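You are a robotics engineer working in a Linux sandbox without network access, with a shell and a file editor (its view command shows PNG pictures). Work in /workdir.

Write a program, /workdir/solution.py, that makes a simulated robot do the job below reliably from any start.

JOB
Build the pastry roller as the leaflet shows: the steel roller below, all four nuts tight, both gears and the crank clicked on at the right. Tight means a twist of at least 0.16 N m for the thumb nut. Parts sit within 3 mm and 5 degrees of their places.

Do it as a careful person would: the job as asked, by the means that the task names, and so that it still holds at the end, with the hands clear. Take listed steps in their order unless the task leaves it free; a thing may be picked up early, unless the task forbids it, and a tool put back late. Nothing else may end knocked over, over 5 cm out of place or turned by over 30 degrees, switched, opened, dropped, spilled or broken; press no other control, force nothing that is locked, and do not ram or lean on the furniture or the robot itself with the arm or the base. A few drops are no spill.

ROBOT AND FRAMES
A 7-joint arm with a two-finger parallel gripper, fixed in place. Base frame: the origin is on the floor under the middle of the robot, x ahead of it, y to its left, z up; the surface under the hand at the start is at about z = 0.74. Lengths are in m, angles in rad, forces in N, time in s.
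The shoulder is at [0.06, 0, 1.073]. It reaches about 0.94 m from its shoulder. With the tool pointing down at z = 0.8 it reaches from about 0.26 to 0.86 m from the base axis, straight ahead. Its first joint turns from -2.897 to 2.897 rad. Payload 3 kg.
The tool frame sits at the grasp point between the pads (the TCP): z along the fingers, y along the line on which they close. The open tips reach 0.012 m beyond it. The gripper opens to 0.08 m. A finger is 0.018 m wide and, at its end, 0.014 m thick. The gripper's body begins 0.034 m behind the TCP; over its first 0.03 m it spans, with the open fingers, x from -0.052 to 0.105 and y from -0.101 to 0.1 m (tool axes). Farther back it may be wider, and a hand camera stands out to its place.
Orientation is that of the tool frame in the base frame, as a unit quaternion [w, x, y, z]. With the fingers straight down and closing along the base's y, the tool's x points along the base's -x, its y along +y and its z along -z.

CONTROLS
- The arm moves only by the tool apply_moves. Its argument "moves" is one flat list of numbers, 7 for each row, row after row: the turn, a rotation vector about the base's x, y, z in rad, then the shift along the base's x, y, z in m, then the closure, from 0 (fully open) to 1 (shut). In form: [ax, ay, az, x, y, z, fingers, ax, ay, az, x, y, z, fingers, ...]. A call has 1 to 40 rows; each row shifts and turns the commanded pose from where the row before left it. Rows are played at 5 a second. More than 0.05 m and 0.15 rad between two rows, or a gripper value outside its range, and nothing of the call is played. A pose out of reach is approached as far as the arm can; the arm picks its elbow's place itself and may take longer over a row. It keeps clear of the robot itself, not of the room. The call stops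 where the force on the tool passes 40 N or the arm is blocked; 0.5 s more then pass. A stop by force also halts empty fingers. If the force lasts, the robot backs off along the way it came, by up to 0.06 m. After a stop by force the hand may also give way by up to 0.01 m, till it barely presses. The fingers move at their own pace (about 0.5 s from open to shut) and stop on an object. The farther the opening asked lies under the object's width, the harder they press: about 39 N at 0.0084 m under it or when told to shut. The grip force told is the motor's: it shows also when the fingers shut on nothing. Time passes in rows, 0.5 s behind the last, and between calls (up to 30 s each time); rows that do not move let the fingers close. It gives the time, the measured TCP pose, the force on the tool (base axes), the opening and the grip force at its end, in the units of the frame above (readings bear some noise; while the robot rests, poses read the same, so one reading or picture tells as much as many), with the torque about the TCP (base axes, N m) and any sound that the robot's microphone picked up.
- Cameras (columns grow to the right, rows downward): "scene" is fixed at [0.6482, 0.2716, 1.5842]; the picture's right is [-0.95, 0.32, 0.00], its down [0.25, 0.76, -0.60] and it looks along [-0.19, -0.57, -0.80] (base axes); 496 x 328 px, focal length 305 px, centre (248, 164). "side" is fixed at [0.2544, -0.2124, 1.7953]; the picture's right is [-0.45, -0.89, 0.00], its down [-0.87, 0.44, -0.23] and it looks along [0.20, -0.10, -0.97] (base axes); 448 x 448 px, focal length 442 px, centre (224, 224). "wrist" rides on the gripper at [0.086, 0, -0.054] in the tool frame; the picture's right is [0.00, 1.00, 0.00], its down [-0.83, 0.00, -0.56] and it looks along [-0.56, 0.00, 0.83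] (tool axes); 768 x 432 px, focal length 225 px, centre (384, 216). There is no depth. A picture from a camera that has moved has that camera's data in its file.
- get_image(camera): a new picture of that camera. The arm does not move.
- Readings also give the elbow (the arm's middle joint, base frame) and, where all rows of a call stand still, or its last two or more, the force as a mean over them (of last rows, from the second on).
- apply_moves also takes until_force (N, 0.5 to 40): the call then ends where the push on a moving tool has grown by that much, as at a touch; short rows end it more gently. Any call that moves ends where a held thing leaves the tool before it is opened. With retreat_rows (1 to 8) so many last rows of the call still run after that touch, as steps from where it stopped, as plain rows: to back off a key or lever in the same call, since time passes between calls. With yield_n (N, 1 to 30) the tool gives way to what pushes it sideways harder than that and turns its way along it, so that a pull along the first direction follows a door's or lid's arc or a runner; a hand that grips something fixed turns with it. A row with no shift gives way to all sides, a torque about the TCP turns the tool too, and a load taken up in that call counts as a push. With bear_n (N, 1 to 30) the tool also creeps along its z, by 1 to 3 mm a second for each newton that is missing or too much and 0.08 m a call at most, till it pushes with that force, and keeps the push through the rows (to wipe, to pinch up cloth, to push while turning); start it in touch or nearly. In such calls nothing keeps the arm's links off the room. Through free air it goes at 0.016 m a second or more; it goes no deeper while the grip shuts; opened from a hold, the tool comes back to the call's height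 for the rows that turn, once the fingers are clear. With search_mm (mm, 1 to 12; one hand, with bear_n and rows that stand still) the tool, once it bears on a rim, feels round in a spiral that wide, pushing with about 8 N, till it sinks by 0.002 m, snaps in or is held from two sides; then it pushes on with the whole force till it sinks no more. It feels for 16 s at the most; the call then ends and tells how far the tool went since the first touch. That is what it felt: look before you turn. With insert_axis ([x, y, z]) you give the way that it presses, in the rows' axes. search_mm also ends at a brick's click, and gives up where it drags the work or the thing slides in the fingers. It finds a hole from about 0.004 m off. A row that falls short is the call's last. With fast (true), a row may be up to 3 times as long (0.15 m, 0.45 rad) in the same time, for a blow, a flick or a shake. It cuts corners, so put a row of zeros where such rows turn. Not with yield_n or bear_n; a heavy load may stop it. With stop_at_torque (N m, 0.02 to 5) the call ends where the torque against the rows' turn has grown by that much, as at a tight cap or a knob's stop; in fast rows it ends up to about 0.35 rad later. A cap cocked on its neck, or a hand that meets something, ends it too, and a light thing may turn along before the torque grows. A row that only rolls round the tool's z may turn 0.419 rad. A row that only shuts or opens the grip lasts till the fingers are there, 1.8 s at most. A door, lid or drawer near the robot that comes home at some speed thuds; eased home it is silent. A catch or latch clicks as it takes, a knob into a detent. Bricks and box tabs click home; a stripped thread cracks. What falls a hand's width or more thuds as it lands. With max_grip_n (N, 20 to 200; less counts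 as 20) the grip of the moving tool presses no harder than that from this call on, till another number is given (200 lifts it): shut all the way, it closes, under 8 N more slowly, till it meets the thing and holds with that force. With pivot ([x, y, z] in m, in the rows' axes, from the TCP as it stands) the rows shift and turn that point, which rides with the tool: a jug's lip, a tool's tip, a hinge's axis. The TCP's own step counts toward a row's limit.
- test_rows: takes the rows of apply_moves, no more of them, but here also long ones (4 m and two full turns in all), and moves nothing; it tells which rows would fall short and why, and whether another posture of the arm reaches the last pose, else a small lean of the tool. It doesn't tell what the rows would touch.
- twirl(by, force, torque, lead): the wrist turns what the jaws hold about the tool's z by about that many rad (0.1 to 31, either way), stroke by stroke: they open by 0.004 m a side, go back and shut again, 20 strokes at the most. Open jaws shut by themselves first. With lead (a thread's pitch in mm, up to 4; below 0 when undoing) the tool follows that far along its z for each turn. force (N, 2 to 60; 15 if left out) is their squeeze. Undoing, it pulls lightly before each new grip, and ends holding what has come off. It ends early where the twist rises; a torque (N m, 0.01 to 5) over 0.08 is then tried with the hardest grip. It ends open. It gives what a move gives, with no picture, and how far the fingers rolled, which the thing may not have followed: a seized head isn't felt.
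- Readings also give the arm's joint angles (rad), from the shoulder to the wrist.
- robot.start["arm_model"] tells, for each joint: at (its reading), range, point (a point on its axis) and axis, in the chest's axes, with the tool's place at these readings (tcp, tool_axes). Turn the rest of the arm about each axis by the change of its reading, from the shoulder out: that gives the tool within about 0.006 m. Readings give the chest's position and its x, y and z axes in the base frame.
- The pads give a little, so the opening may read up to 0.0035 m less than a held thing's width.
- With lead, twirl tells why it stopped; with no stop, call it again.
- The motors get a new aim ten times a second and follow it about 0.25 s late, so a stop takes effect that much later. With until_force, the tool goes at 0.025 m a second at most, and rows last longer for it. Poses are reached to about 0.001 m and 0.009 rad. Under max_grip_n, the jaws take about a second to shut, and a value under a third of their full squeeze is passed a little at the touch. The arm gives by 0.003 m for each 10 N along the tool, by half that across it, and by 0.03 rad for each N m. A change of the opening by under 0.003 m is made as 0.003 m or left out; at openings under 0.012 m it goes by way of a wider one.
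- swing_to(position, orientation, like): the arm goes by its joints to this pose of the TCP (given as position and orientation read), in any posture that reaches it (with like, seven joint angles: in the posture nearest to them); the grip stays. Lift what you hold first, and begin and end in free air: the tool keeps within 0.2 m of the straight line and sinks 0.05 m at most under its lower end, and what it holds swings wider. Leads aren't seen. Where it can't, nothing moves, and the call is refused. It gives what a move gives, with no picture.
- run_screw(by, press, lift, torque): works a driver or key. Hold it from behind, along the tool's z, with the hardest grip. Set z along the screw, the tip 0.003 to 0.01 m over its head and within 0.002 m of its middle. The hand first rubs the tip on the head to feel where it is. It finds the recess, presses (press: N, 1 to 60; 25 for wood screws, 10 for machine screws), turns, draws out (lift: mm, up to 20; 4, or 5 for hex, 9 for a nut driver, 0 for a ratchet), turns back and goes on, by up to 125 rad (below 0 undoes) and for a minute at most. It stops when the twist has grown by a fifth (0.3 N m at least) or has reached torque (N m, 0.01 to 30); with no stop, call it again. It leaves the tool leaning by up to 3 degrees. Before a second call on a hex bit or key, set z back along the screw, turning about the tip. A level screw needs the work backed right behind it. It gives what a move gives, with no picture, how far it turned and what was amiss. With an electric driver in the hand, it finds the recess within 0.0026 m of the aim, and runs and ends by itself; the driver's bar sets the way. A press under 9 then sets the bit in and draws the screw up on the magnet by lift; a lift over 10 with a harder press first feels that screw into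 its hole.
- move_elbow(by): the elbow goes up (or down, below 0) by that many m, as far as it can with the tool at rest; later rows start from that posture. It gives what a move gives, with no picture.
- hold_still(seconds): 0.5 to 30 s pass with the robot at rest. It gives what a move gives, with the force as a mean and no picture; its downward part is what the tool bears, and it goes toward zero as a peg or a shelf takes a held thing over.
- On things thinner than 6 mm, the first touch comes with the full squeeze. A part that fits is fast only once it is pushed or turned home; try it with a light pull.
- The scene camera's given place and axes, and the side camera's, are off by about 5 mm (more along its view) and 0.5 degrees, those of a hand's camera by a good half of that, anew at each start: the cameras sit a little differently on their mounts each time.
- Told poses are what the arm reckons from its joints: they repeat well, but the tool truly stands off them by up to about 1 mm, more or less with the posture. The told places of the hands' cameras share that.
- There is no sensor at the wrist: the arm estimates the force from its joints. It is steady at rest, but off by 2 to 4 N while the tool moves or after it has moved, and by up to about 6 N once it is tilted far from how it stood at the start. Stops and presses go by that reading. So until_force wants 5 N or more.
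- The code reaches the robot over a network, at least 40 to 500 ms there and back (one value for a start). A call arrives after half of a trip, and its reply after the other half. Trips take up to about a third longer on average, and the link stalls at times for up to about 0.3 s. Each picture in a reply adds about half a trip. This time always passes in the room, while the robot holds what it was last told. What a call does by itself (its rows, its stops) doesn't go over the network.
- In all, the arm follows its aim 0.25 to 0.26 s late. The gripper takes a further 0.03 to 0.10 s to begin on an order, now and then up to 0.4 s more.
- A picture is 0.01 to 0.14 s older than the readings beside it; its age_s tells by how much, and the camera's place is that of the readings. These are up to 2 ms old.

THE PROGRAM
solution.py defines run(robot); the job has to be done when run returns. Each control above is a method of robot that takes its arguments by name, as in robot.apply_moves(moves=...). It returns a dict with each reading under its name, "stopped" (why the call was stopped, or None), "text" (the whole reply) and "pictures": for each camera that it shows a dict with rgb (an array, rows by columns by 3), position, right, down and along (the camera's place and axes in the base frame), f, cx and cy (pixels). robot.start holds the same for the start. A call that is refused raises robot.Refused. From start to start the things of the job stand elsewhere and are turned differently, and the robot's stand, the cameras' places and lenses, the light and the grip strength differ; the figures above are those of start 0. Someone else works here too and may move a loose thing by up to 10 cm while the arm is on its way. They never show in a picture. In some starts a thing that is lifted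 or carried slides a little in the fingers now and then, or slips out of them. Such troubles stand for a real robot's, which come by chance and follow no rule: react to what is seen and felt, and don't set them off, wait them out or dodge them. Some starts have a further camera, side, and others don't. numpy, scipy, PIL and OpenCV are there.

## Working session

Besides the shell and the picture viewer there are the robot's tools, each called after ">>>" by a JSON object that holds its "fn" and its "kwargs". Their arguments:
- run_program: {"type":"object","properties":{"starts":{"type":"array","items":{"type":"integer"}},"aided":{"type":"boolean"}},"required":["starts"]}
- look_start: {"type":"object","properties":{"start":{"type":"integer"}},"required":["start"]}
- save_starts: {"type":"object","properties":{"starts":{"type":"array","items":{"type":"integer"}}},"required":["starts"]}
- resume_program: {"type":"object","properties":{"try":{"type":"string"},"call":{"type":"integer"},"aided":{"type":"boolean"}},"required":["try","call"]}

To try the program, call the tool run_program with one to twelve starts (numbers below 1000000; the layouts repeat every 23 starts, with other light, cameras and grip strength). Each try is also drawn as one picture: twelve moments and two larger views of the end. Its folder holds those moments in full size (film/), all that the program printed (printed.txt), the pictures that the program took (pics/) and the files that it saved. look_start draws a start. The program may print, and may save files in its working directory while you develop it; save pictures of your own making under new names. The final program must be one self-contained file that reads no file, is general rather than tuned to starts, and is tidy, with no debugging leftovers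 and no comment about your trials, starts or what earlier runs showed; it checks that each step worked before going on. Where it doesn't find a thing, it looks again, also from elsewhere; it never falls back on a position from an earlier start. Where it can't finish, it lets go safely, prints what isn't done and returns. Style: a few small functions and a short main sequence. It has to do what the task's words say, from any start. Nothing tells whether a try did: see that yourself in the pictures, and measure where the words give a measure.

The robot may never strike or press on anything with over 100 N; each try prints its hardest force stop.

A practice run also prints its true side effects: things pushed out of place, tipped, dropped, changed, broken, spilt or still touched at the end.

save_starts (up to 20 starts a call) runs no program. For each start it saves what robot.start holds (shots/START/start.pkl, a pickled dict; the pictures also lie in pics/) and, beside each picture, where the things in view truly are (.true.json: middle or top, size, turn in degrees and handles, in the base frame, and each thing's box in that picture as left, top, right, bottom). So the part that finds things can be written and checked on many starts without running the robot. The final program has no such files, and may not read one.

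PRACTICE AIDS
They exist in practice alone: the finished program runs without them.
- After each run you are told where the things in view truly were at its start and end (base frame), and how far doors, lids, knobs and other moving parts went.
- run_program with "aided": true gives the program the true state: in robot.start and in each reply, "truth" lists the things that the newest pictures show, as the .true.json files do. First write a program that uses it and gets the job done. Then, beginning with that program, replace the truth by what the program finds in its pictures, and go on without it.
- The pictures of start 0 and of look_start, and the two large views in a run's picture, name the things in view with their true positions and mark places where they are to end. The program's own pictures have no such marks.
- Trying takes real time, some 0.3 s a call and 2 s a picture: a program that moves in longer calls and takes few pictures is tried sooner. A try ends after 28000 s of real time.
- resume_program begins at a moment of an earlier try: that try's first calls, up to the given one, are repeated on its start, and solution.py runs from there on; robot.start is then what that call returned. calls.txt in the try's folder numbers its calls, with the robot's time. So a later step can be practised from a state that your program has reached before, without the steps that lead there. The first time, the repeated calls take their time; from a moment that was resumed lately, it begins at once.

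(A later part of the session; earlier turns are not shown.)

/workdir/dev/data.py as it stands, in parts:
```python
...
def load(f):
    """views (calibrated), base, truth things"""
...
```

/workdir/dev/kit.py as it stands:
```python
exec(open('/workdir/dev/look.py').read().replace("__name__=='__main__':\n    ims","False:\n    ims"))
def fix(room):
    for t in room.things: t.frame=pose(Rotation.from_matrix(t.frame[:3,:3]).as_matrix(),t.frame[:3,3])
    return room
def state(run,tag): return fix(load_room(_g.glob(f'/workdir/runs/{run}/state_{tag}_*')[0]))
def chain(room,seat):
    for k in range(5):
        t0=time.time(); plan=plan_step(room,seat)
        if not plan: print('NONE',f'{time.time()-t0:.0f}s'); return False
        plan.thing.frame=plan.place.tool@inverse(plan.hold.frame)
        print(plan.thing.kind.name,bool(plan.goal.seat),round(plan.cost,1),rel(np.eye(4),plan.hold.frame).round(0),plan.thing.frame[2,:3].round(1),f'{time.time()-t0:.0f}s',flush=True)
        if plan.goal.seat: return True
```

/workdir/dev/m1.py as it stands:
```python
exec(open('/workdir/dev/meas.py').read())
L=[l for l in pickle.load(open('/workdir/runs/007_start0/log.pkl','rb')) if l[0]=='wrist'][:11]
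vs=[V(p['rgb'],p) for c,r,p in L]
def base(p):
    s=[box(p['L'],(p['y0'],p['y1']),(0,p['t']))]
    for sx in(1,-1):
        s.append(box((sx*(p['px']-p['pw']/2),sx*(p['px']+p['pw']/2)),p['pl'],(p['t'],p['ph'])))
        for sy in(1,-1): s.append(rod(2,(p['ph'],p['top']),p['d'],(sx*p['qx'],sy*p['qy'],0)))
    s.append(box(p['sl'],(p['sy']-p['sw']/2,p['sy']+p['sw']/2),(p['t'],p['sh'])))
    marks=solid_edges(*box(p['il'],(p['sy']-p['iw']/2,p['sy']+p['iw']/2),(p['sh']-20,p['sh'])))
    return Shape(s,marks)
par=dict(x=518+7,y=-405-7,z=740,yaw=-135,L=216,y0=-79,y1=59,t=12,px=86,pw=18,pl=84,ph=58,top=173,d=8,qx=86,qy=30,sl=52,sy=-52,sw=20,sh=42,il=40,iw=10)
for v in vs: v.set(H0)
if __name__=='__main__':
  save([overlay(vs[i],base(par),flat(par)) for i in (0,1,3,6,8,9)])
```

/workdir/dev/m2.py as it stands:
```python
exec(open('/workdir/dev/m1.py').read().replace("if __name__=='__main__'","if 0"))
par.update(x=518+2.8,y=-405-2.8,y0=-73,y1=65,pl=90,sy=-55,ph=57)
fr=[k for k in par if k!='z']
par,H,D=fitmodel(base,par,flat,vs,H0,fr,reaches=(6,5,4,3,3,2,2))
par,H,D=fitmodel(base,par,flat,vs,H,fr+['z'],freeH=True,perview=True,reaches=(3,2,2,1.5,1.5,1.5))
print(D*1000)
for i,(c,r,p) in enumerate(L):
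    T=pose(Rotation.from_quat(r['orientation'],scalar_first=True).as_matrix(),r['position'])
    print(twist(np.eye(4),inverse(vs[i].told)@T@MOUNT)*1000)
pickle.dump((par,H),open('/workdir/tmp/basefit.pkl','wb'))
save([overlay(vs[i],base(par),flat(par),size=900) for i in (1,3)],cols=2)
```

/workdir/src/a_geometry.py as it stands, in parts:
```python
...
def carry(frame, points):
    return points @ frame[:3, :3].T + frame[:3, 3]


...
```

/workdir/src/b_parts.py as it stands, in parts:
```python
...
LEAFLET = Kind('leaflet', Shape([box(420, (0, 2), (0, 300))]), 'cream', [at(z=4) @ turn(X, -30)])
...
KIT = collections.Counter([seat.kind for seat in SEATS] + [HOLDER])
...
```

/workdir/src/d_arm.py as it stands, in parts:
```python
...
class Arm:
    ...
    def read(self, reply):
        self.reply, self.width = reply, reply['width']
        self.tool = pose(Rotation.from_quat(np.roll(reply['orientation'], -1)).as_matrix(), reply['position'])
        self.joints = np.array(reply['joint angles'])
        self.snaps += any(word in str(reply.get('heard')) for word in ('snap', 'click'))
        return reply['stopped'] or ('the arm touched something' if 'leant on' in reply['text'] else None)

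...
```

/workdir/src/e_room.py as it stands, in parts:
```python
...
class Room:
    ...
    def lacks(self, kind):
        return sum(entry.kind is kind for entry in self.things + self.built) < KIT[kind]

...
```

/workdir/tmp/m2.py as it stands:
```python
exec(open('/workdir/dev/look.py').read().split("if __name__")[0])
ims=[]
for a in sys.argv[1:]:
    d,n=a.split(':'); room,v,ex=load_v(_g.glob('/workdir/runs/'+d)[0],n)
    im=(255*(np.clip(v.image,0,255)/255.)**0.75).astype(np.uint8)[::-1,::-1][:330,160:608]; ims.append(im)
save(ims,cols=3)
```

>>> {"fn": "run_program", "kwargs": {"starts": [1,2,4,9,11,12,13,14,15], "aided": true}}

```text
start 1: the program ran to its end; ended at 1648 s after 642 calls; force stops 0; side effects: none; picture: runs/030_start1/film.png
truly, at the start (base frame, m): roller base middle [0.408, 0.51, 0.826], turned -44.0 degrees; bottom bearing middle [0.27, 0.64, 0.751], turned -32.0 degrees; bottom bearing middle [0.382, 0.709, 0.751], turned 52.0 degrees; double bearing middle [0.337, 0.633, 0.761], turned -40.0 degrees; double bearing middle [0.558, 0.537, 0.761], turned 44.0 degrees; bearing cover middle [0.088, 0.698, 0.752], turned -159.0 degrees; bearing cover middle [0.283, 0.772, 0.752], turned 86.0 degrees; steel roller middle [0.248, 0.389, 0.768], turned -144.0 degrees; wooden roller middle [0.299, 0.441, 0.768], turned -144.0 degrees; feed table middle [0.209, 0.867, 0.762], turned -137.0 degrees; cross bar middle [0.036, 0.592, 0.756], turned -47.0 degrees; cross bar middle [0.074, 0.628, 0.756], turned -47.0 degrees; yellow gear middle [0.498, 0.153, 0.768], turned -130.0 degrees; blue gear middle [0.539, 0.12, 0.768], turned -130.0 degrees; thumb nut middle [0.408, 0.338, 0.748], turned 36.0 degrees; thumb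 nut middle [0.421, 0.233, 0.748], turned 159.0 degrees
truly, at the end (base frame, m): roller base middle [0.408, 0.51, 0.826], turned -44.0 degrees; bottom bearing middle [0.349, 0.572, 0.813], turned -44.0 degrees; bottom bearing middle [0.472, 0.453, 0.813], turned -45.0 degrees; double bearing middle [0.349, 0.571, 0.845], turned -44.0 degrees; double bearing middle [0.471, 0.454, 0.845], turned 136.0 degrees; bearing cover middle [0.349, 0.571, 0.877], turned 136.0 degrees; bearing cover middle [0.471, 0.454, 0.877], turned -44.0 degrees; steel roller middle [0.425, 0.499, 0.824], turned -134.0 degrees; wooden roller middle [0.416, 0.507, 0.865], turned -134.0 degrees; feed table middle [0.374, 0.474, 0.806], turned -44.0 degrees; cross bar middle [0.432, 0.533, 0.893], turned -44.0 degrees; cross bar middle [0.389, 0.491, 0.893], turned -44.0 degrees; yellow gear middle [0.485, 0.441, 0.824], turned -134.0 degrees; blue gear middle [0.485, 0.44, 0.865], turned -134.0 degrees; thumb nut middle [0.451, 0.431, 0.907], turned 81.0 degrees; thumb nut middle [0.492, 0.475, 0.907], turned -147.0 degrees
done

start 2: the program ran to its end; ended at 999 s after 360 calls; force stops 0; side effects: none; picture: runs/030_start2/film.png
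truly, at the start (base frame, m): roller base middle [0.502, 0.13, 0.826], turned -90.0 degrees; bottom bearing middle [0.587, 0.444, 0.751], turned 7.0 degrees; bottom bearing middle [0.544, 0.321, 0.751], turned -180.0 degrees; double bearing middle [0.701, 0.377, 0.761], turned 149.0 degrees; double bearing middle [0.628, 0.183, 0.761], turned -177.0 degrees; bearing cover middle [0.347, 0.561, 0.752], turned 92.0 degrees; bearing cover middle [0.485, 0.4, 0.752], turned -81.0 degrees; steel roller middle [0.316, 0.124, 0.768], turned -178.0 degrees; wooden roller middle [0.388, 0.139, 0.768], turned -178.0 degrees; feed table middle [0.396, 0.558, 0.77], turned 69.0 degrees; cross bar middle [0.298, 0.384, 0.756], turned -97.0 degrees; cross bar middle [0.349, 0.378, 0.756], turned -97.0 degrees; yellow gear middle [0.345, -0.191, 0.768], turned 180.0 degrees; blue gear middle [0.345, -0.243, 0.768], turned 180.0 degrees; thumb nut middle [0.445, -0.091, 0.748], turned 98.0 degrees; thumb nut middle [0.37, -0.031, 0.748], turned 117.0 degrees
truly, at the end (base frame, m): roller base middle [0.502, 0.13, 0.826], turned -90.0 degrees; bottom bearing middle [0.505, 0.215, 0.813], turned -90.0 degrees; bottom bearing middle [0.505, 0.045, 0.813], turned 90.0 degrees; double bearing middle [0.505, 0.044, 0.845], turned 90.0 degrees; double bearing middle [0.505, 0.215, 0.845], turned -90.0 degrees; bearing cover middle [0.347, 0.562, 0.752], turned 92.0 degrees; bearing cover middle [0.485, 0.4, 0.752], turned -81.0 degrees; steel roller middle [0.505, 0.11, 0.824], turned 180.0 degrees; wooden roller middle [0.388, 0.139, 0.768], turned -178.0 degrees; feed table middle [0.452, 0.13, 0.806], turned -90.0 degrees; cross bar middle [0.383, 0.518, 0.761], turned -57.0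 degrees; cross bar middle [0.413, -0.379, 0.745], turned 179.0 degrees; yellow gear middle [0.345, -0.191, 0.768], turned 180.0 degrees; blue gear middle [0.345, -0.243, 0.768], turned 180.0 degrees; thumb nut middle [0.445, -0.091, 0.748], turned 98.0 degrees; thumb nut middle [0.563, -0.11, 0.748], turned 161.0 degrees
bottom bearing: the bottom bearing is not as it was
double bearing: the grip on the double bearing failed
wooden roller: the wooden roller cannot be gripped
GAVE UP the wooden roller cannot be gripped

start 4: the program ran to its end; ended at 1574 s after 658 calls; force stops 0; side effects: none; picture: runs/030_start4/film.png
truly, at the start (base frame, m): roller base middle [0.638, 0.254, 0.826], turned -136.0 degrees; bottom bearing middle [0.371, 0.444, 0.751], turned 60.0 degrees; bottom bearing middle [0.563, 0.369, 0.751], turned -153.0 degrees; double bearing middle [0.321, 0.42, 0.761], turned -142.0 degrees; double bearing middle [0.398, 0.579, 0.761], turned -174.0 degrees; bearing cover middle [0.403, 0.744, 0.752], turned 164.0 degrees; bearing cover middle [0.491, 0.435, 0.752], turned -25.0 degrees; steel roller middle [0.411, 0.154, 0.768], turned -135.0 degrees; wooden roller middle [0.454, 0.214, 0.768], turned -135.0 degrees; feed table middle [0.238, 0.522, 0.792], turned 178.0 degrees; cross bar middle [0.212, 0.339, 0.756], turned -48.0 degrees; cross bar middle [0.251, 0.374, 0.756], turned -48.0 degrees; yellow gear middle [0.704, -0.013, 0.768], turned -138.0 degrees; blue gear middle [0.739, -0.052, 0.768], turned -138.0 degrees; thumb nut middle [0.522, 0.034, 0.748], turned 155.0 degrees; thumb nut middle [0.615, -0.038, 0.748], turned 162.0 degrees
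truly, at the end (base frame, m): roller base middle [0.638, 0.254, 0.826], turned -136.0 degrees; bottom bearing middle [0.579, 0.192, 0.813], turned 44.0 degrees; bottom bearing middle [0.702, 0.311, 0.813], turned -136.0 degrees; double bearing middle [0.579, 0.192, 0.845], turned 44.0 degrees; double bearing middle [0.702, 0.311, 0.845], turned -136.0 degrees; bearing cover middle [0.579, 0.192, 0.877], turned -136.0 degrees; bearing cover middle [0.702, 0.311, 0.877], turned 44.0 degrees; steel roller middle [0.626, 0.238, 0.824], turned 134.0 degrees; wooden roller middle [0.635, 0.246, 0.865], turned 134.0 degrees; feed table middle [0.603, 0.289, 0.806], turned -136.0 degrees; cross bar middle [0.619, 0.273, 0.893], turned -136.0 degrees; cross bar middle [0.661, 0.23, 0.893], turned -136.0 degrees; yellow gear middle [0.566, 0.18, 0.824], turned 134.0 degrees; blue gear middle [0.566, 0.179, 0.865], turned -45.0 degrees; thumb nut middle [0.6, 0.171, 0.906], turned 152.0 degrees; thumb nut middle [0.722, 0.289, 0.906], turned 167.0 degrees
feed table: the feed table is not as it was
double bearing: the double bearing slipped out
done

start 9: the program ran to its end; ended at 1513 s after 596 calls; force stops 0; side effects: none; picture: runs/030_start9/film.png
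truly, at the start (base frame, m): roller base middle [0.333, 0.449, 0.826], turned 129.0 degrees; bottom bearing middle [0.194, 0.625, 0.751], turned -58.0 degrees; bottom bearing middle [0.324, 0.653, 0.751], turned 49.0 degrees; double bearing middle [0.231, 0.752, 0.761], turned 89.0 degrees; double bearing middle [0.119, 0.786, 0.761], turned 150.0 degrees; bearing cover middle [0.11, 0.626, 0.752], turned 165.0 degrees; bearing cover middle [0.107, 0.401, 0.752], turned 150.0 degrees; steel roller middle [0.207, 0.284, 0.768], turned -142.0 degrees; wooden roller middle [0.256, 0.339, 0.768], turned -142.0 degrees; feed table middle [-0.033, 0.67, 0.757], turned -87.0 degrees; cross bar middle [-0.021, 0.504, 0.756], turned -50.0 degrees; cross bar middle [0.02, 0.538, 0.756], turned -50.0 degrees; yellow gear middle [0.522, 0.124, 0.768], turned -157.0 degrees; blue gear middle [0.542, 0.076, 0.768], turned -157.0 degrees; thumb nut middle [0.317, 0.182, 0.748], turned 126.0 degrees; thumb nut middle [0.409, 0.158, 0.748], turned 101.0 degrees
truly, at the end (base frame, m): roller base middle [0.333, 0.449, 0.826], turned 129.0 degrees; bottom bearing middle [0.276, 0.512, 0.813], turned 129.0 degrees; bottom bearing middle [0.385, 0.38, 0.813], turned -51.0 degrees; double bearing middle [0.384, 0.38, 0.845], turned -51.0 degrees; double bearing middle [0.276, 0.512, 0.845], turned 129.0 degrees; bearing cover middle [0.384, 0.38, 0.877], turned 129.0 degrees; bearing cover middle [0.277, 0.512, 0.877], turned 129.0 degrees; steel roller middle [0.318, 0.461, 0.824], turned 39.0 degrees; wooden roller middle [0.326, 0.452, 0.865], turned 39.0 degrees; feed table middle [0.371, 0.481, 0.806], turned -51.0 degrees; cross bar middle [0.353, 0.465, 0.893], turned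 -51.0 degrees; cross bar middle [0.307, 0.427, 0.893], turned -51.0 degrees; yellow gear middle [0.265, 0.526, 0.824], turned 39.0 degrees; blue gear middle [0.265, 0.526, 0.865], turned 39.0 degrees; thumb nut middle [0.253, 0.494, 0.907], turned -147.0 degrees; thumb nut middle [0.361, 0.362, 0.907], turned 175.0 degrees
done

start 11: the program ran to its end; ended at 1478 s after 611 calls; force stops 0; side effects: none; picture: runs/030_start11/film.png
truly, at the start (base frame, m): roller base middle [0.654, -0.032, 0.826], turned -87.0 degrees; bottom bearing middle [0.589, 0.121, 0.751], turned 62.0 degrees; bottom bearing middle [0.736, 0.147, 0.751], turned -155.0 degrees; double bearing middle [0.616, 0.222, 0.761], turned 45.0 degrees; double bearing middle [0.742, 0.263, 0.761], turned -16.0 degrees; bearing cover middle [0.764, 0.007, 0.752], turned -167.0 degrees; bearing cover middle [0.481, 0.137, 0.752], turned 87.0 degrees; steel roller middle [0.446, -0.057, 0.768], turned 180.0 degrees; wooden roller middle [0.518, -0.046, 0.768], turned 180.0 degrees; feed table middle [0.623, 0.421, 0.792], turned 1.0 degrees; cross bar middle [0.461, 0.282, 0.756], turned -96.0 degrees; cross bar middle [0.513, 0.277, 0.756], turned -96.0 degrees; yellow gear middle [0.463, -0.358, 0.768], turned 166.0 degrees; blue gear middle [0.451, -0.409, 0.768], turned 166.0 degrees; thumb nut middle [0.455, -0.205, 0.748], turned 90.0 degrees; thumb nut middle [0.435, -0.286, 0.748], turned 95.0 degrees
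truly, at the end (base frame, m): roller base middle [0.654, -0.032, 0.826], turned -87.0 degrees; bottom bearing middle [0.66, -0.117, 0.813], turned 92.0 degrees; bottom bearing middle [0.653, 0.054, 0.813], turned 93.0 degrees; double bearing middle [0.66, -0.116, 0.845], turned -88.0 degrees; double bearing middle [0.653, 0.054, 0.845], turned -87.0 degrees; bearing cover middle [0.66, -0.116, 0.877], turned 92.0 degrees; bearing cover middle [0.653, 0.054, 0.877], turned 93.0 degrees; steel roller middle [0.658, -0.051, 0.824], turned -178.0 degrees; wooden roller middle [0.657, -0.039, 0.865], turned -178.0 degrees; feed table middle [0.604, -0.034, 0.806], turned 92.0 degrees; cross bar middle [0.627, -0.033, 0.893], turned -87.0 degrees; cross bar middle [0.687, -0.03, 0.893], turned -88.0 degrees; yellow gear middle [0.661, -0.135, 0.824], turned -178.0 degrees; blue gear middle [0.661, -0.135, 0.865], turned -178.0 degrees; thumb nut middle [0.631, -0.118, 0.907], turned 160.0 degrees; thumb nut middle [0.683, 0.055, 0.907], turned -154.0 degrees
done

start 12: the program ran to its end; ended at 1161 s after 510 calls; force stops 0; side effects: none; picture: runs/030_start12/film.png
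truly, at the start (base frame, m): roller base middle [0.384, 0.384, 0.826], turned 134.0 degrees; bottom bearing middle [0.122, 0.314, 0.751], turned -143.0 degrees; bottom bearing middle [0.449, 0.493, 0.751], turned -120.0 degrees; double bearing middle [0.247, 0.47, 0.761], turned -36.0 degrees; double bearing middle [0.39, 0.575, 0.761], turned 6.0 degrees; bearing cover middle [0.149, 0.553, 0.752], turned -51.0 degrees; bearing cover middle [0.249, 0.6, 0.752], turned -13.0 degrees; steel roller middle [0.279, 0.213, 0.768], turned -138.0 degrees; wooden roller middle [0.324, 0.27, 0.768], turned -138.0 degrees; feed table middle [0.252, 0.775, 0.792], turned 97.0 degrees; cross bar middle [0.063, 0.436, 0.756], turned -46.0 degrees; cross bar middle [0.1, 0.472, 0.756], turned -46.0 degrees; yellow gear middle [0.621, 0.071, 0.768], turned -152.0 degrees; blue gear middle [0.646, 0.026, 0.768], turned -152.0 degrees; thumb nut middle [0.477, 0.057, 0.748], turned 51.0 degrees; thumb nut middle [0.436, 0.09, 0.748], turned 39.0 degrees
truly, at the end (base frame, m): roller base middle [0.384, 0.384, 0.826], turned 134.0 degrees; bottom bearing middle [0.441, 0.32, 0.813], turned 134.0 degrees; bottom bearing middle [0.323, 0.443, 0.813], turned 133.0 degrees; double bearing middle [0.323, 0.443, 0.845], turned 133.0 degrees; double bearing middle [0.441, 0.321, 0.845], turned -46.0 degrees; bearing cover middle [0.323, 0.443, 0.877], turned -46.0 degrees; bearing cover middle [0.441, 0.321, 0.877], turned -46.0 degrees; steel roller middle [0.396, 0.367, 0.824], turned -136.0 degrees; wooden roller middle [0.377, 0.388, 0.865], turned 44.0 degrees; feed table middle [0.42, 0.418, 0.806], turned 134.0 degrees; cross bar middle [0.404, 0.403, 0.893], turned -46.0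 degrees; cross bar middle [0.361, 0.361, 0.893], turned -46.0 degrees; yellow gear middle [0.621, 0.071, 0.768], turned -152.0 degrees; blue gear middle [0.646, 0.026, 0.768], turned -152.0 degrees; thumb nut middle [0.419, 0.3, 0.907], turned 129.0 degrees; thumb nut middle [0.424, 0.178, 0.754], turned 158.0 degrees
steel roller: the wooden roller does not sit well in the hand
thumb nut: the thumb nut slipped out
thumb nut: the thumb nut cannot be gripped
GAVE UP the thumb nut cannot be gripped

start 13: the program ran to its end; ended at 744 s after 437 calls; force stops 0; side effects: none; picture: runs/030_start13/film.png
truly, at the start (base frame, m): roller base middle [0.475, 0.305, 0.826], turned -45.0 degrees; bottom bearing middle [0.637, 0.257, 0.751], turned 139.0 degrees; bottom bearing middle [0.11, 0.59, 0.751], turned 117.0 degrees; double bearing middle [0.344, 0.547, 0.761], turned 68.0 degrees; double bearing middle [0.402, 0.443, 0.761], turned -33.0 degrees; bearing cover middle [0.25, 0.413, 0.752], turned -47.0 degrees; bearing cover middle [0.3, 0.357, 0.752], turned -20.0 degrees; steel roller middle [0.373, 0.137, 0.768], turned -133.0 degrees; wooden roller middle [0.414, 0.197, 0.768], turned -133.0 degrees; feed table middle [0.28, 0.632, 0.802], turned -151.0 degrees; cross bar middle [0.145, 0.317, 0.756], turned -45.0 degrees; cross bar middle [0.182, 0.354, 0.756], turned -45.0 degrees; yellow gear middle [0.607, -0.017, 0.768], turned -170.0 degrees; blue gear middle [0.616, -0.068, 0.768], turned -170.0 degrees; thumb nut middle [0.554, 0.069, 0.748], turned 62.0 degrees; thumb nut middle [0.471, 0.023, 0.748], turned 153.0 degrees
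truly, at the end (base frame, m): roller base middle [0.475, 0.305, 0.826], turned -45.0 degrees; bottom bearing middle [0.538, 0.247, 0.813], turned 135.0 degrees; bottom bearing middle [0.417, 0.368, 0.813], turned -46.0 degrees; double bearing middle [0.348, 0.538, 0.761], turned 81.0 degrees; double bearing middle [0.402, 0.443, 0.761], turned -33.0 degrees; bearing cover middle [0.25, 0.413, 0.752], turned -47.0 degrees; bearing cover middle [0.3, 0.357, 0.752], turned -20.0 degrees; steel roller middle [0.492, 0.293, 0.824], turned -135.0 degrees; wooden roller middle [0.124, 0.547, 0.76], turned -90.0 degrees; feed table middle [0.301, 0.572, 0.757], turned 123.0 degrees; cross bar middle [0.145, 0.317, 0.756], turned -45.0 degrees; cross bar middle [0.182, 0.354, 0.756], turned -45.0 degrees; yellow gear middle [0.607, -0.017, 0.768], turned -170.0 degrees; blue gear middle [0.616, -0.068, 0.768], turned -170.0 degrees; thumb nut middle [0.554, 0.069, 0.748], turned 62.0 degrees; thumb nut middle [0.471, 0.023, 0.748], turned 153.0 degrees
feed table: the feed table slipped out
feed table: the feed table slipped out
feed table: the feed table cannot be gripped
GAVE UP the feed table cannot be gripped

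start 14: the program ran to its end; ended at 1856 s after 762 calls; force stops 0; side effects: none; picture: runs/030_start14/film.png
truly, at the start (base frame, m): roller base middle [0.404, 0.447, 0.826], turned -45.0 degrees; bottom bearing middle [0.195, 0.545, 0.751], turned -176.0 degrees; bottom bearing middle [0.58, 0.446, 0.751], turned -98.0 degrees; double bearing middle [0.478, 0.551, 0.761], turned 13.0 degrees; double bearing middle [0.072, 0.667, 0.761], turned 52.0 degrees; bearing cover middle [0.276, 0.605, 0.752], turned -18.0 degrees; bearing cover middle [0.319, 0.694, 0.752], turned -175.0 degrees; steel roller middle [0.252, 0.315, 0.768], turned -139.0 degrees; wooden roller middle [0.298, 0.372, 0.768], turned -139.0 degrees; feed table middle [0.275, 0.779, 0.766], turned -81.0 degrees; cross bar middle [0.065, 0.496, 0.756], turned -37.0 degrees; cross bar middle [0.097, 0.537, 0.756], turned -37.0 degrees; yellow gear middle [0.625, 0.108, 0.768], turned -118.0 degrees; blue gear middle [0.671, 0.084, 0.768], turned -118.0 degrees; thumb nut middle [0.375, 0.175, 0.748], turned -147.0 degrees; thumb nut middle [0.448, 0.183, 0.748], turned 42.0 degrees
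truly, at the end (base frame, m): roller base middle [0.404, 0.446, 0.826], turned -45.0 degrees; bottom bearing middle [0.346, 0.509, 0.813], turned 135.0 degrees; bottom bearing middle [0.466, 0.388, 0.813], turned -45.0 degrees; double bearing middle [0.466, 0.388, 0.845], turned -45.0 degrees; double bearing middle [0.346, 0.509, 0.845], turned -45.0 degrees; bearing cover middle [0.346, 0.509, 0.877], turned -45.0 degrees; bearing cover middle [0.466, 0.388, 0.877], turned -45.0 degrees; steel roller middle [0.42, 0.435, 0.824], turned -135.0 degrees; wooden roller middle [0.411, 0.443, 0.865], turned -135.0 degrees; feed table middle [0.369, 0.411, 0.806], turned -46.0 degrees; cross bar middle [0.385, 0.428, 0.893], turned -45.0 degrees; cross bar middle [0.428, 0.47, 0.893], turned -45.0 degrees; yellow gear middle [0.479, 0.375, 0.824], turned -135.0 degrees; blue gear middle [0.479, 0.375, 0.865], turned -135.0 degrees; thumb nut middle [0.488, 0.41, 0.907], turned -90.0 degrees; thumb nut middle [0.445, 0.367, 0.906], turned 103.0 degrees
bearing cover: the bearing cover slipped out
bearing cover: the bearing cover does not sit well in the hand
bearing cover: the bearing cover slipped out
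bearing cover: the bearing cover does not sit well in the hand
done

start 15: the program crashed; ended at 1396 s after 623 calls; force stops 0; side effects: none; picture: runs/030_start15/film.png
truly, at the start (base frame, m): roller base middle [0.411, 0.641, 0.826], turned -1.0 degrees; bottom bearing middle [0.02, 0.803, 0.751], turned -82.0 degrees; bottom bearing middle [0.319, 0.535, 0.751], turned -101.0 degrees; double bearing middle [0.215, 0.6, 0.761], turned -67.0 degrees; double bearing middle [0.262, 0.693, 0.761], turned 2.0 degrees; bearing cover middle [-0.073, 0.512, 0.752], turned 62.0 degrees; bearing cover middle [0.111, 0.674, 0.752], turned 39.0 degrees; steel roller middle [0.37, 0.389, 0.768], turned -91.0 degrees; wooden roller middle [0.359, 0.461, 0.768], turned -91.0 degrees; feed table middle [-0.026, 0.656, 0.792], turned -5.0 degrees; cross bar middle [0.106, 0.442, 0.756], turned 30.0 degrees; cross bar middle [0.08, 0.487, 0.756], turned 30.0 degrees; yellow gear middle [0.649, 0.435, 0.768], turned -88.0 degrees; blue gear middle [0.701, 0.436, 0.768], turned -88.0 degrees; thumb nut middle [0.555, 0.394, 0.748], turned -153.0 degrees; thumb nut middle [0.553, 0.46, 0.748], turned -69.0 degrees
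truly, at the end (base frame, m): roller base middle [0.411, 0.641, 0.826], turned -1.0 degrees; bottom bearing middle [0.327, 0.646, 0.813], turned -1.0 degrees; bottom bearing middle [0.496, 0.643, 0.813], turned -1.0 degrees; double bearing middle [0.326, 0.646, 0.845], turned -1.0 degrees; double bearing middle [0.497, 0.643, 0.845], turned -1.0 degrees; bearing cover middle [0.497, 0.643, 0.877], turned -1.0 degrees; bearing cover middle [0.326, 0.646, 0.877], turned 0.0 degrees; steel roller middle [0.432, 0.644, 0.824], turned -91.0 degrees; wooden roller middle [0.42, 0.645, 0.865], turned -91.0 degrees; feed table middle [0.411, 0.592, 0.806], turned 179.0 degrees; cross bar middle [0.411, 0.615, 0.893], turned -1.0 degrees; cross bar middle [0.412, 0.674, 0.893], turned -1.0 degrees; yellow gear middle [0.649, 0.435, 0.768], turned -88.0 degrees; blue gear middle [0.701, 0.436, 0.768], turned -88.0 degrees; thumb nut middle [0.327, 0.676, 0.907], turned -74.0 degrees; thumb nut middle [0.496, 0.613, 0.907], turned 10.0 degrees
feed table: the feed table is not as it was
double bearing: the double bearing slipped out
Traceback (most recent call last):
  File "solution.py", line 1700, in run
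    room=dev_room(robot); survey(room); note('missing',[k.name for k in KIT if room.lacks(k)]); dev_build(room)
                                                                                                ~~~~~~~~~^^^^^^
  File "solution.py", line 1692, in dev_build
    fill(room,seat)
    ~~~~^^^^^^^^^^^
  File "solution.py", line 1588, in fill
    elif secure(room, seat):
         ~~~~~~^^^^^^^^^^^^
  File "solution.py", line 1522, in secure
    tighten(room, thing)
    ~~~~~~~^^^^^^^^^^^^^
  File "solution.py", line 1498, in tighten
    room.travel(shift((height + 0.03) * Z) @ stance.tool, stance.tool)
                ~~~~~~~~~~~~~~~~~~~~~~~~~~~^~~~~~~~~~~~~
ValueError: matmul: Input operand 1 does not have enough dimensions (has 0, gufunc core with signature (n?,k),(k,m?)->(n?,m?) requires 1)
```

```bash
cd /workdir
echo == 12; sed -n '/SEAT 2 /,/SEAT 3 /p' runs/030_start12/log.txt | cut -c1-100; tail -9 runs/030_start12/log.txt | cut -c1-100; echo == 15; tail -22 runs/030_start15/log.txt | cut -c1-100
```

```text
== 12
#116 SEAT 2 steel roller cpu 25 wall 145 
#116 plan wooden roller False 1.6 [180.  0.  0.  0.  0.  0.] 
#120 relook 0.73 [ 0. -0.1 0. -0.5 0.1 -0.6] 
#122 grip None -0.9 
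#124 sight 0.47 0.56 [ 0.  0.6 -0.  0.5 -0.2 1.6] [15]
#125 TROUBLE the wooden roller does not sit well in the hand [16]
#129 sight 0.57 0.58 [-0. -0.  0. -0. -0.1 -0. ] [17]
#132 plan wooden roller False 1.6 [180.  0.  0.  0.  0.  0.] 
#136 relook 0.73 [-0. -0. -0.1 0.2 0.6 -0.2] 
#138 grip None -0.7 
#140 sight 0.54 0.64 [-0. -0.4 0.1 0.1 -0.2 0.9] [18]
#144 sight 0.48 0.49 [ 0.  0.1 0.  0.1 -0.  0.1] [19]
#147 plan steel roller True 2.9 [ -0. -165.  -0.  0.  0.  0.] 
#151 relook 0.58 [ 0.  0.1 -0.  0.6 -0.9 -0.4] 
#153 grip None -0.4 
#155 sight 0.68 0.7 [-0.  0.2 0.1 0.1 -0.2 -0.2] [20]
#159 sight 0.72 0.76 [-0.  0.1 0.  0. -0.  0. ] [21]
#159 base 0.66 0.66 [-0.1 0.3 0.1 -0.1] [-0.1 0.3 0.1 -0.1] 
#161 sight 0.73 0.78 [-0. 0. 0. 0. 0. 0.] [22]
#163 sight 0.66 0.74 [ 0.  0.4 -0. -1.1 0.  0. ] [23]
#165 sight 0.76 0.76 [-0.  0.5 0. -0. -0. -0.1] [24]
#165 went 0.3 0.0 [-0.4, -0.3, -1.5] 0 
#168 inspect 0.75 [-0.  0.9 0.1 0.4 -0.2 -0.1] [25]
#168 TRUE [-20.1 -0.4  0.2] 
#168 SEAT 3 feed table cpu 39 wall 235 
#477 relook 0.65 [-0.  0. -0.1 -0.2 0.3 -0.1] 
#479 grip None -1.2 
#481 sight 0.46 0.71 [ 0. -0.2 -0.  0.5 0.1 0.1] [99]
#484 TROUBLE the thumb nut slipped out [100]
#485 inspect 0.0 [0. 0. 0. 0. 0. 0.] [101]
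#497 base 0.76 0.76 [-0.  0.3 -0.1 -0.2] [-0.  0.3 -0.1 -0.2] 
#497 again 0.08 [ 0.2 0.1 -0.  0.2 -1.1 -1.3] [102]
#510 TROUBLE the thumb nut cannot be gripped [103]
#510 GAVE UP the thumb nut cannot be gripped 
== 15
#567 again 0.7 [-0.5 0.6 0. -0.4 -0.6 8.2] [98]
#572 twirl None 14.992 5.2 5.5 
#574 twirl None 14.992 2.2 2.5 
#576 twirl the twist at the wrist rose to the torque asked for 7.662 0.7 0.9 
#578 inspect 0.61 [ 0.5 -0.2 -0. -0.5 -0.4 0.3] [99]
#590 base 0.61 0.6 [-0.1 0.1 -0.3 0.2] [-0.2 0.1 -0.3 0.2] 
#590 again 0.55 [ 0.4 0.3 -0. -0.9 -0.2 1.1] [100]
#590 TRUE [ 0.1 -0.7 1.7] 
#590 SEAT 14 thumb nut cpu 128 wall 1199 
#590 plan thumb nut True 3.9 [ 0. 170.  0.  0.  0.  9.] 
#594 relook 0.62 [-0.  0. -4.7 0.1 -0.2 -0.1] 
#596 grip None -0.8 
#598 sight 0.35 0.57 [-0. -0.1 0.  0.5 -0.  0.3] [101]
#602 sight 0.44 0.69 [-0. -0.2 0.  0.2 -0.1 0.1] [102]
#602 base 0.52 0.5 [-0.1 0.6 -0.3 -0.4] [-0.2 0.8 -0.2 -0.5] 
#604 sight 0.45 0.71 [-0. -0.1 0.  0. -0.1 -0. ] [103]
#606 sight 0.44 0.73 [-0. -0.1 0.  0. -0.1 0. ] [104]
#608 sight 0.5 0.64 [-0. -0.2 0.  0.3 -0.  0. ] [105]
#608 went 8.3 0.0 [-2.5, 1.8, 2.3] 0 
#611 inspect 0.83 [-0.3 0.5 -0.  2.  0.6 6.1] [106]
#623 base 0.56 0.56 [ 0. -0.5 0.3 0.4] [ 0.1 -0.4 0.3 0.4] 
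#623 again 0.65 [-0.6 0.6 0. -0.3 -0.4 8. ] [107]
```

```bash
cd /workdir; echo == 13; sed -n '/SEAT 3 /,$p' runs/030_start13/log.txt | grep -v -E "base|inspect" | cut -c1-100; echo == 2; grep -E "SEAT|plan|TROUBLE|missing" runs/030_start2/log.txt | cut -c1-100
```

```text
== 13
#155 SEAT 3 feed table cpu 26 wall 167 
#155 plan feed table True 1.5 [180.  0.  0.  0.  0. 39.] 
#159 relook 0.62 [ 0. -0.1 0.  0.7 -0.3 -0.3] 
#161 grip None -0.3 
#163 TROUBLE the feed table slipped out [21]
#175 plan feed table True 4.1 [127. 127.  0. 56. 18. 53.] 
#179 relook 0.66 [-0.  0. -0.1 -0.3 1. -0.9] 
#181 grip None 0.1 
#183 sight 0.09 0.22 [-0.2 -0.3 -0.1 0.4 -0.4 -0.1] [22]
#185 TROUBLE the feed table slipped out [23]
#437 TROUBLE the feed table cannot be gripped [24]
#437 GAVE UP the feed table cannot be gripped 
== 2
#113 missing [] 
#113 SEAT 0 bottom bearing cpu 0 wall 0 
#113 plan bottom bearing True 1.9 [127. 127.  0.  0.  0.  6.] 
#119 TROUBLE the bottom bearing is not as it was [1]
#131 plan bottom bearing True 1.9 [ 127. -127.  0.  0.  0.  6.] 
#152 SEAT 1 bottom bearing cpu 57 wall 207 
#152 plan bottom bearing True 2.7 [ 127. -127.  0.  0.  15.  6.] 
#173 SEAT 2 steel roller cpu 83 wall 264 
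#173 plan steel roller True 3.0 [178.  0. 23.  0.  0.  0.] 
#194 SEAT 3 feed table cpu 110 wall 325 
#194 plan feed table True 4.3 [127. 127.  0. 56. 18. 53.] 
#217 SEAT 4 double bearing cpu 143 wall 419 
#217 plan double bearing True 6.5 [ 110. -110.  30.  0.  0.  16.] 
#241 SEAT 5 double bearing cpu 191 wall 518 
#241 plan double bearing False 3.9 [-62. -80. 80.  8. 33.  0.] 
#250 TROUBLE the grip on the double bearing failed [33]
#276 plan double bearing True 1.5 [127. 127.  0.  0.  0. 16.] 
#298 SEAT 6 wooden roller cpu 302 wall 700 
#298 plan cross bar False 2.5 [ 0. 180.  0.  0.  0. 10.] 
#314 plan thumb nut False 5.4 [ -0. -170.  -0.  0.  0.  9.] 
#329 plan thumb nut False 1.8 [ 0. 180.  0.  0.  0.  6.] 
#344 plan cross bar False 2.3 [180.  0.  0.  0.  0. 10.] 
#360 TROUBLE the wooden roller cannot be gripped [48]
```

```bash
cd /workdir; OMP_NUM_THREADS=1 python3 tmp/m2.py 030_start12:20 030_start12:25 030_start12:103 030_start13:21 030_start13:22 030_start13:23 030_start13:24 030_start2:33 030_start2:48
```

```text
(no output)
```

View /workdir/tmp/a.png

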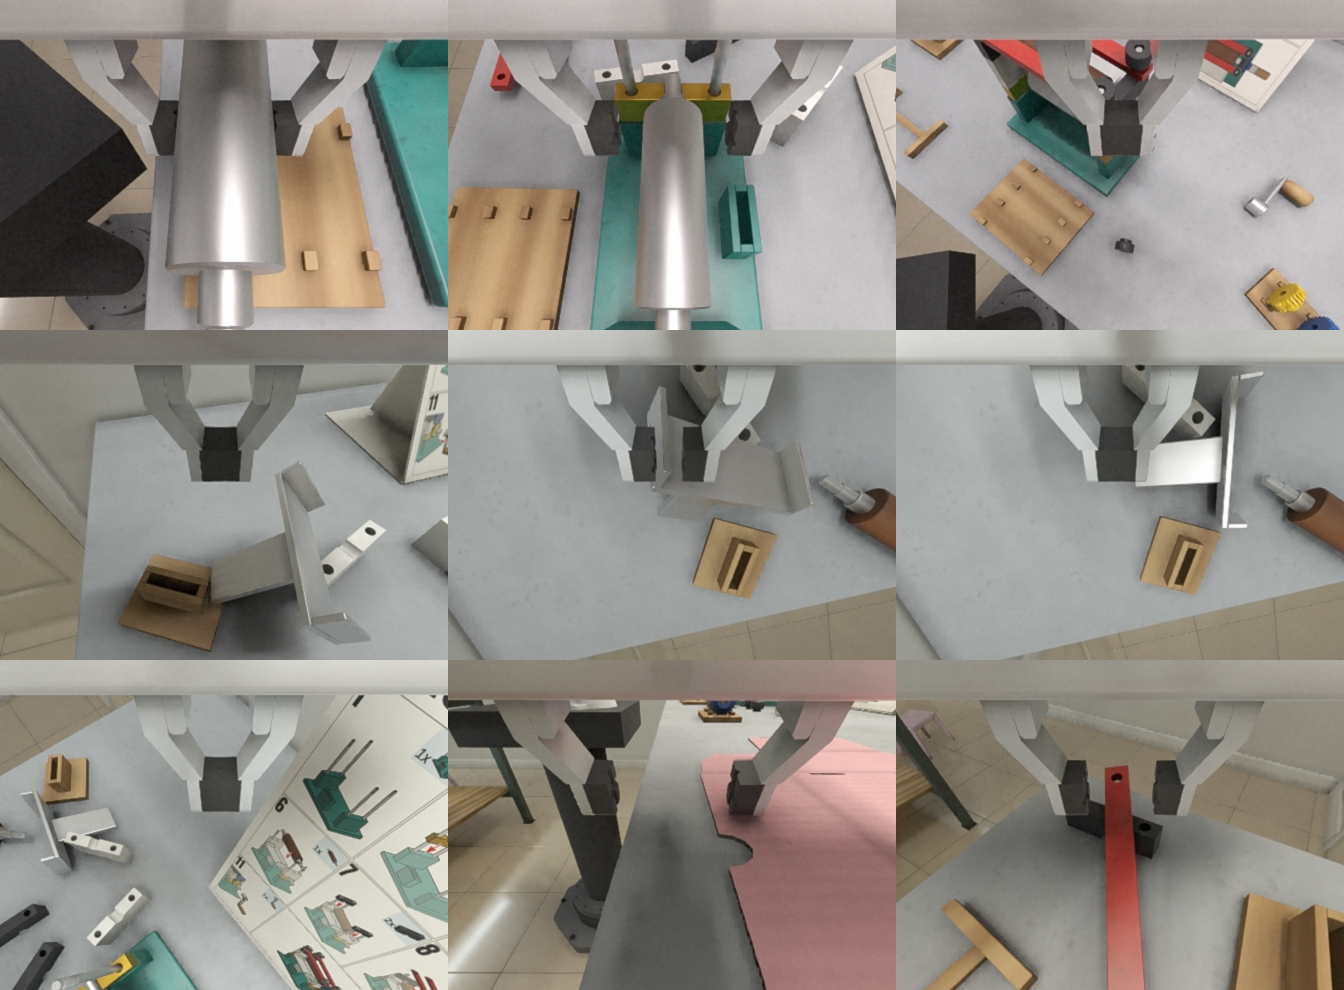

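```bash
cd /workdir; ls runs/030_start2/pics | head -5; cat > dev/cmp.py <<'E'
exec(open('/workdir/dev/kit.py').read())
def truth_things(s):
    T={}
    for f in _g.glob(f'/workdir/shots/{s}/pics/*.true.json'):
        for t in json.load(open(f))['things']: T[(t['name'],tuple(np.round(t['centre'],2)))]=t
    return list(T.values())
def middle(th):
    sh=th.kind.shape; return carry(th.frame,(sh.low.min(0)+sh.high.max(0))/2)
def compare(room,s):
    T=truth_things(s%23); out=[]
    for th in room.things:
        c=[np.array(t['centre']) for t in T if t['name']==th.kind.name]
        if len(c)==KIT[th.kind]>0:
            d=min(np.linalg.norm(x-middle(th)) for x in c)
            if d>0.005: out.append(f'{th.kind.name} {d*1000:.0f}mm {middle(th).round(2)}')
    return out,[k.name for k in KIT if room.lacks(k)],[t.kind.name for t in room.things if t.kind is LEAFLET]
if __name__=='__main__':
    for d in sys.argv[1:]:
        for r in sorted(_g.glob('/workdir/runs/'+d)):
            r=r.split('/')[-1]; print(r,*compare(state(r,0),int(r.split('start')[1])))
E
OMP_NUM_THREADS=1 python3 dev/cmp.py '029*' '030*'; sed -n '/SEAT 5 /,/SEAT 6 /p' runs/030_start2/log.txt | cut -c1-100 | head -8
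```

```text
000_scene.json
000_scene.png
000_side.json
000_side.png
000_wrist.json
029_start0 [] [] ['leaflet']
029_start10 [] [] ['leaflet']
029_start3 [] [] ['leaflet']
029_start5 [] [] ['leaflet']
029_start7 [] [] ['leaflet']
029_start8 [] [] ['leaflet']
030_start1 [] ['holder'] ['leaflet']
030_start11 [] [] ['leaflet']
030_start12 ['steel roller 41mm [0.25 0.24 0.77]'] [] ['leaflet']
030_start13 [] [] ['leaflet']
030_start14 [] [] ['leaflet']
030_start15 [] ['holder'] ['leaflet']
030_start2 ['double bearing 816mm [ 0.27 -0.55  0.75]', 'bearing cover 255mm [0.42 0.15 0.75]'] [] ['leaflet']
030_start4 [] [] ['leaflet']
030_start9 [] [] ['leaflet']
#241 SEAT 5 double bearing cpu 191 wall 518 
#241 plan double bearing False 3.9 [-62. -80. 80.  8. 33.  0.] 
#246 relook 0.25 [ 1. -0. -0.  0. -1.3 1. ] 
#248 grip None -41.6 
#250 TROUBLE the grip on the double bearing failed [33]
#276 plan double bearing True 1.5 [127. 127.  0.  0.  0. 16.] 
#280 relook 0.92 [ 0.  0. -0. -0.1 -1.4 -0.1] 
#282 grip None -0.1 
```

```bash
cd /workdir; ls; wc -l src/*.py; ls dev runs | head -120
```

```text
__pycache__
dev
pics
runs
shots
solution.py
src
start0
tmp
  182 src/a_geometry.py
  176 src/b_parts.py
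  163 src/c_vision.py
  123 src/c_vision2.py
  140 src/d_arm.py
  145 src/e_room.py
  154 src/e_search.py
  196 src/f_plan.py
  318 src/g_steps.py
 1597 total
dev:
aid.py
build.py
cmp.py
data.py
ed.py
full.py
kit.py
lg.sh
lib.py
look.py
m1.py
m2.py
m3.py
m4.py
meas.py
mk.sh
r_all.py
r_res.py
rec.py
rehearse.py
res.sh
sheet.py
t_survey.py
t_survey2.py
truthroom.py
x1.py
x2.py
x3.py
x4.py
x5.py
x6.py
x7.py
x8.py
x_common.py
x_res.py

runs:
002_start1
004_start0
005_start0
006_start0
007_start0
008_start0
008_start1
009_start0
010_start23
011_start23
012_start23
013_start23
014_start23
015_start23
016_start23
017_start10
017_start12
017_start14
017_start16
017_start2
017_start4
017_start5
017_start9
018_start46
019_start46
020_start46
021_start46
022_start9
023_start1
023_start2
023_start23
023_start32
024_start32
024_start46
025_start46
025_start6
025_start8
026_start6
027_start6
028_start6
029_start0
029_start10
029_start3
029_start5
029_start7
029_start8
030_start1
030_start11
030_start12
030_start13
030_start14
030_start15
030_start2
030_start4
030_start9
```

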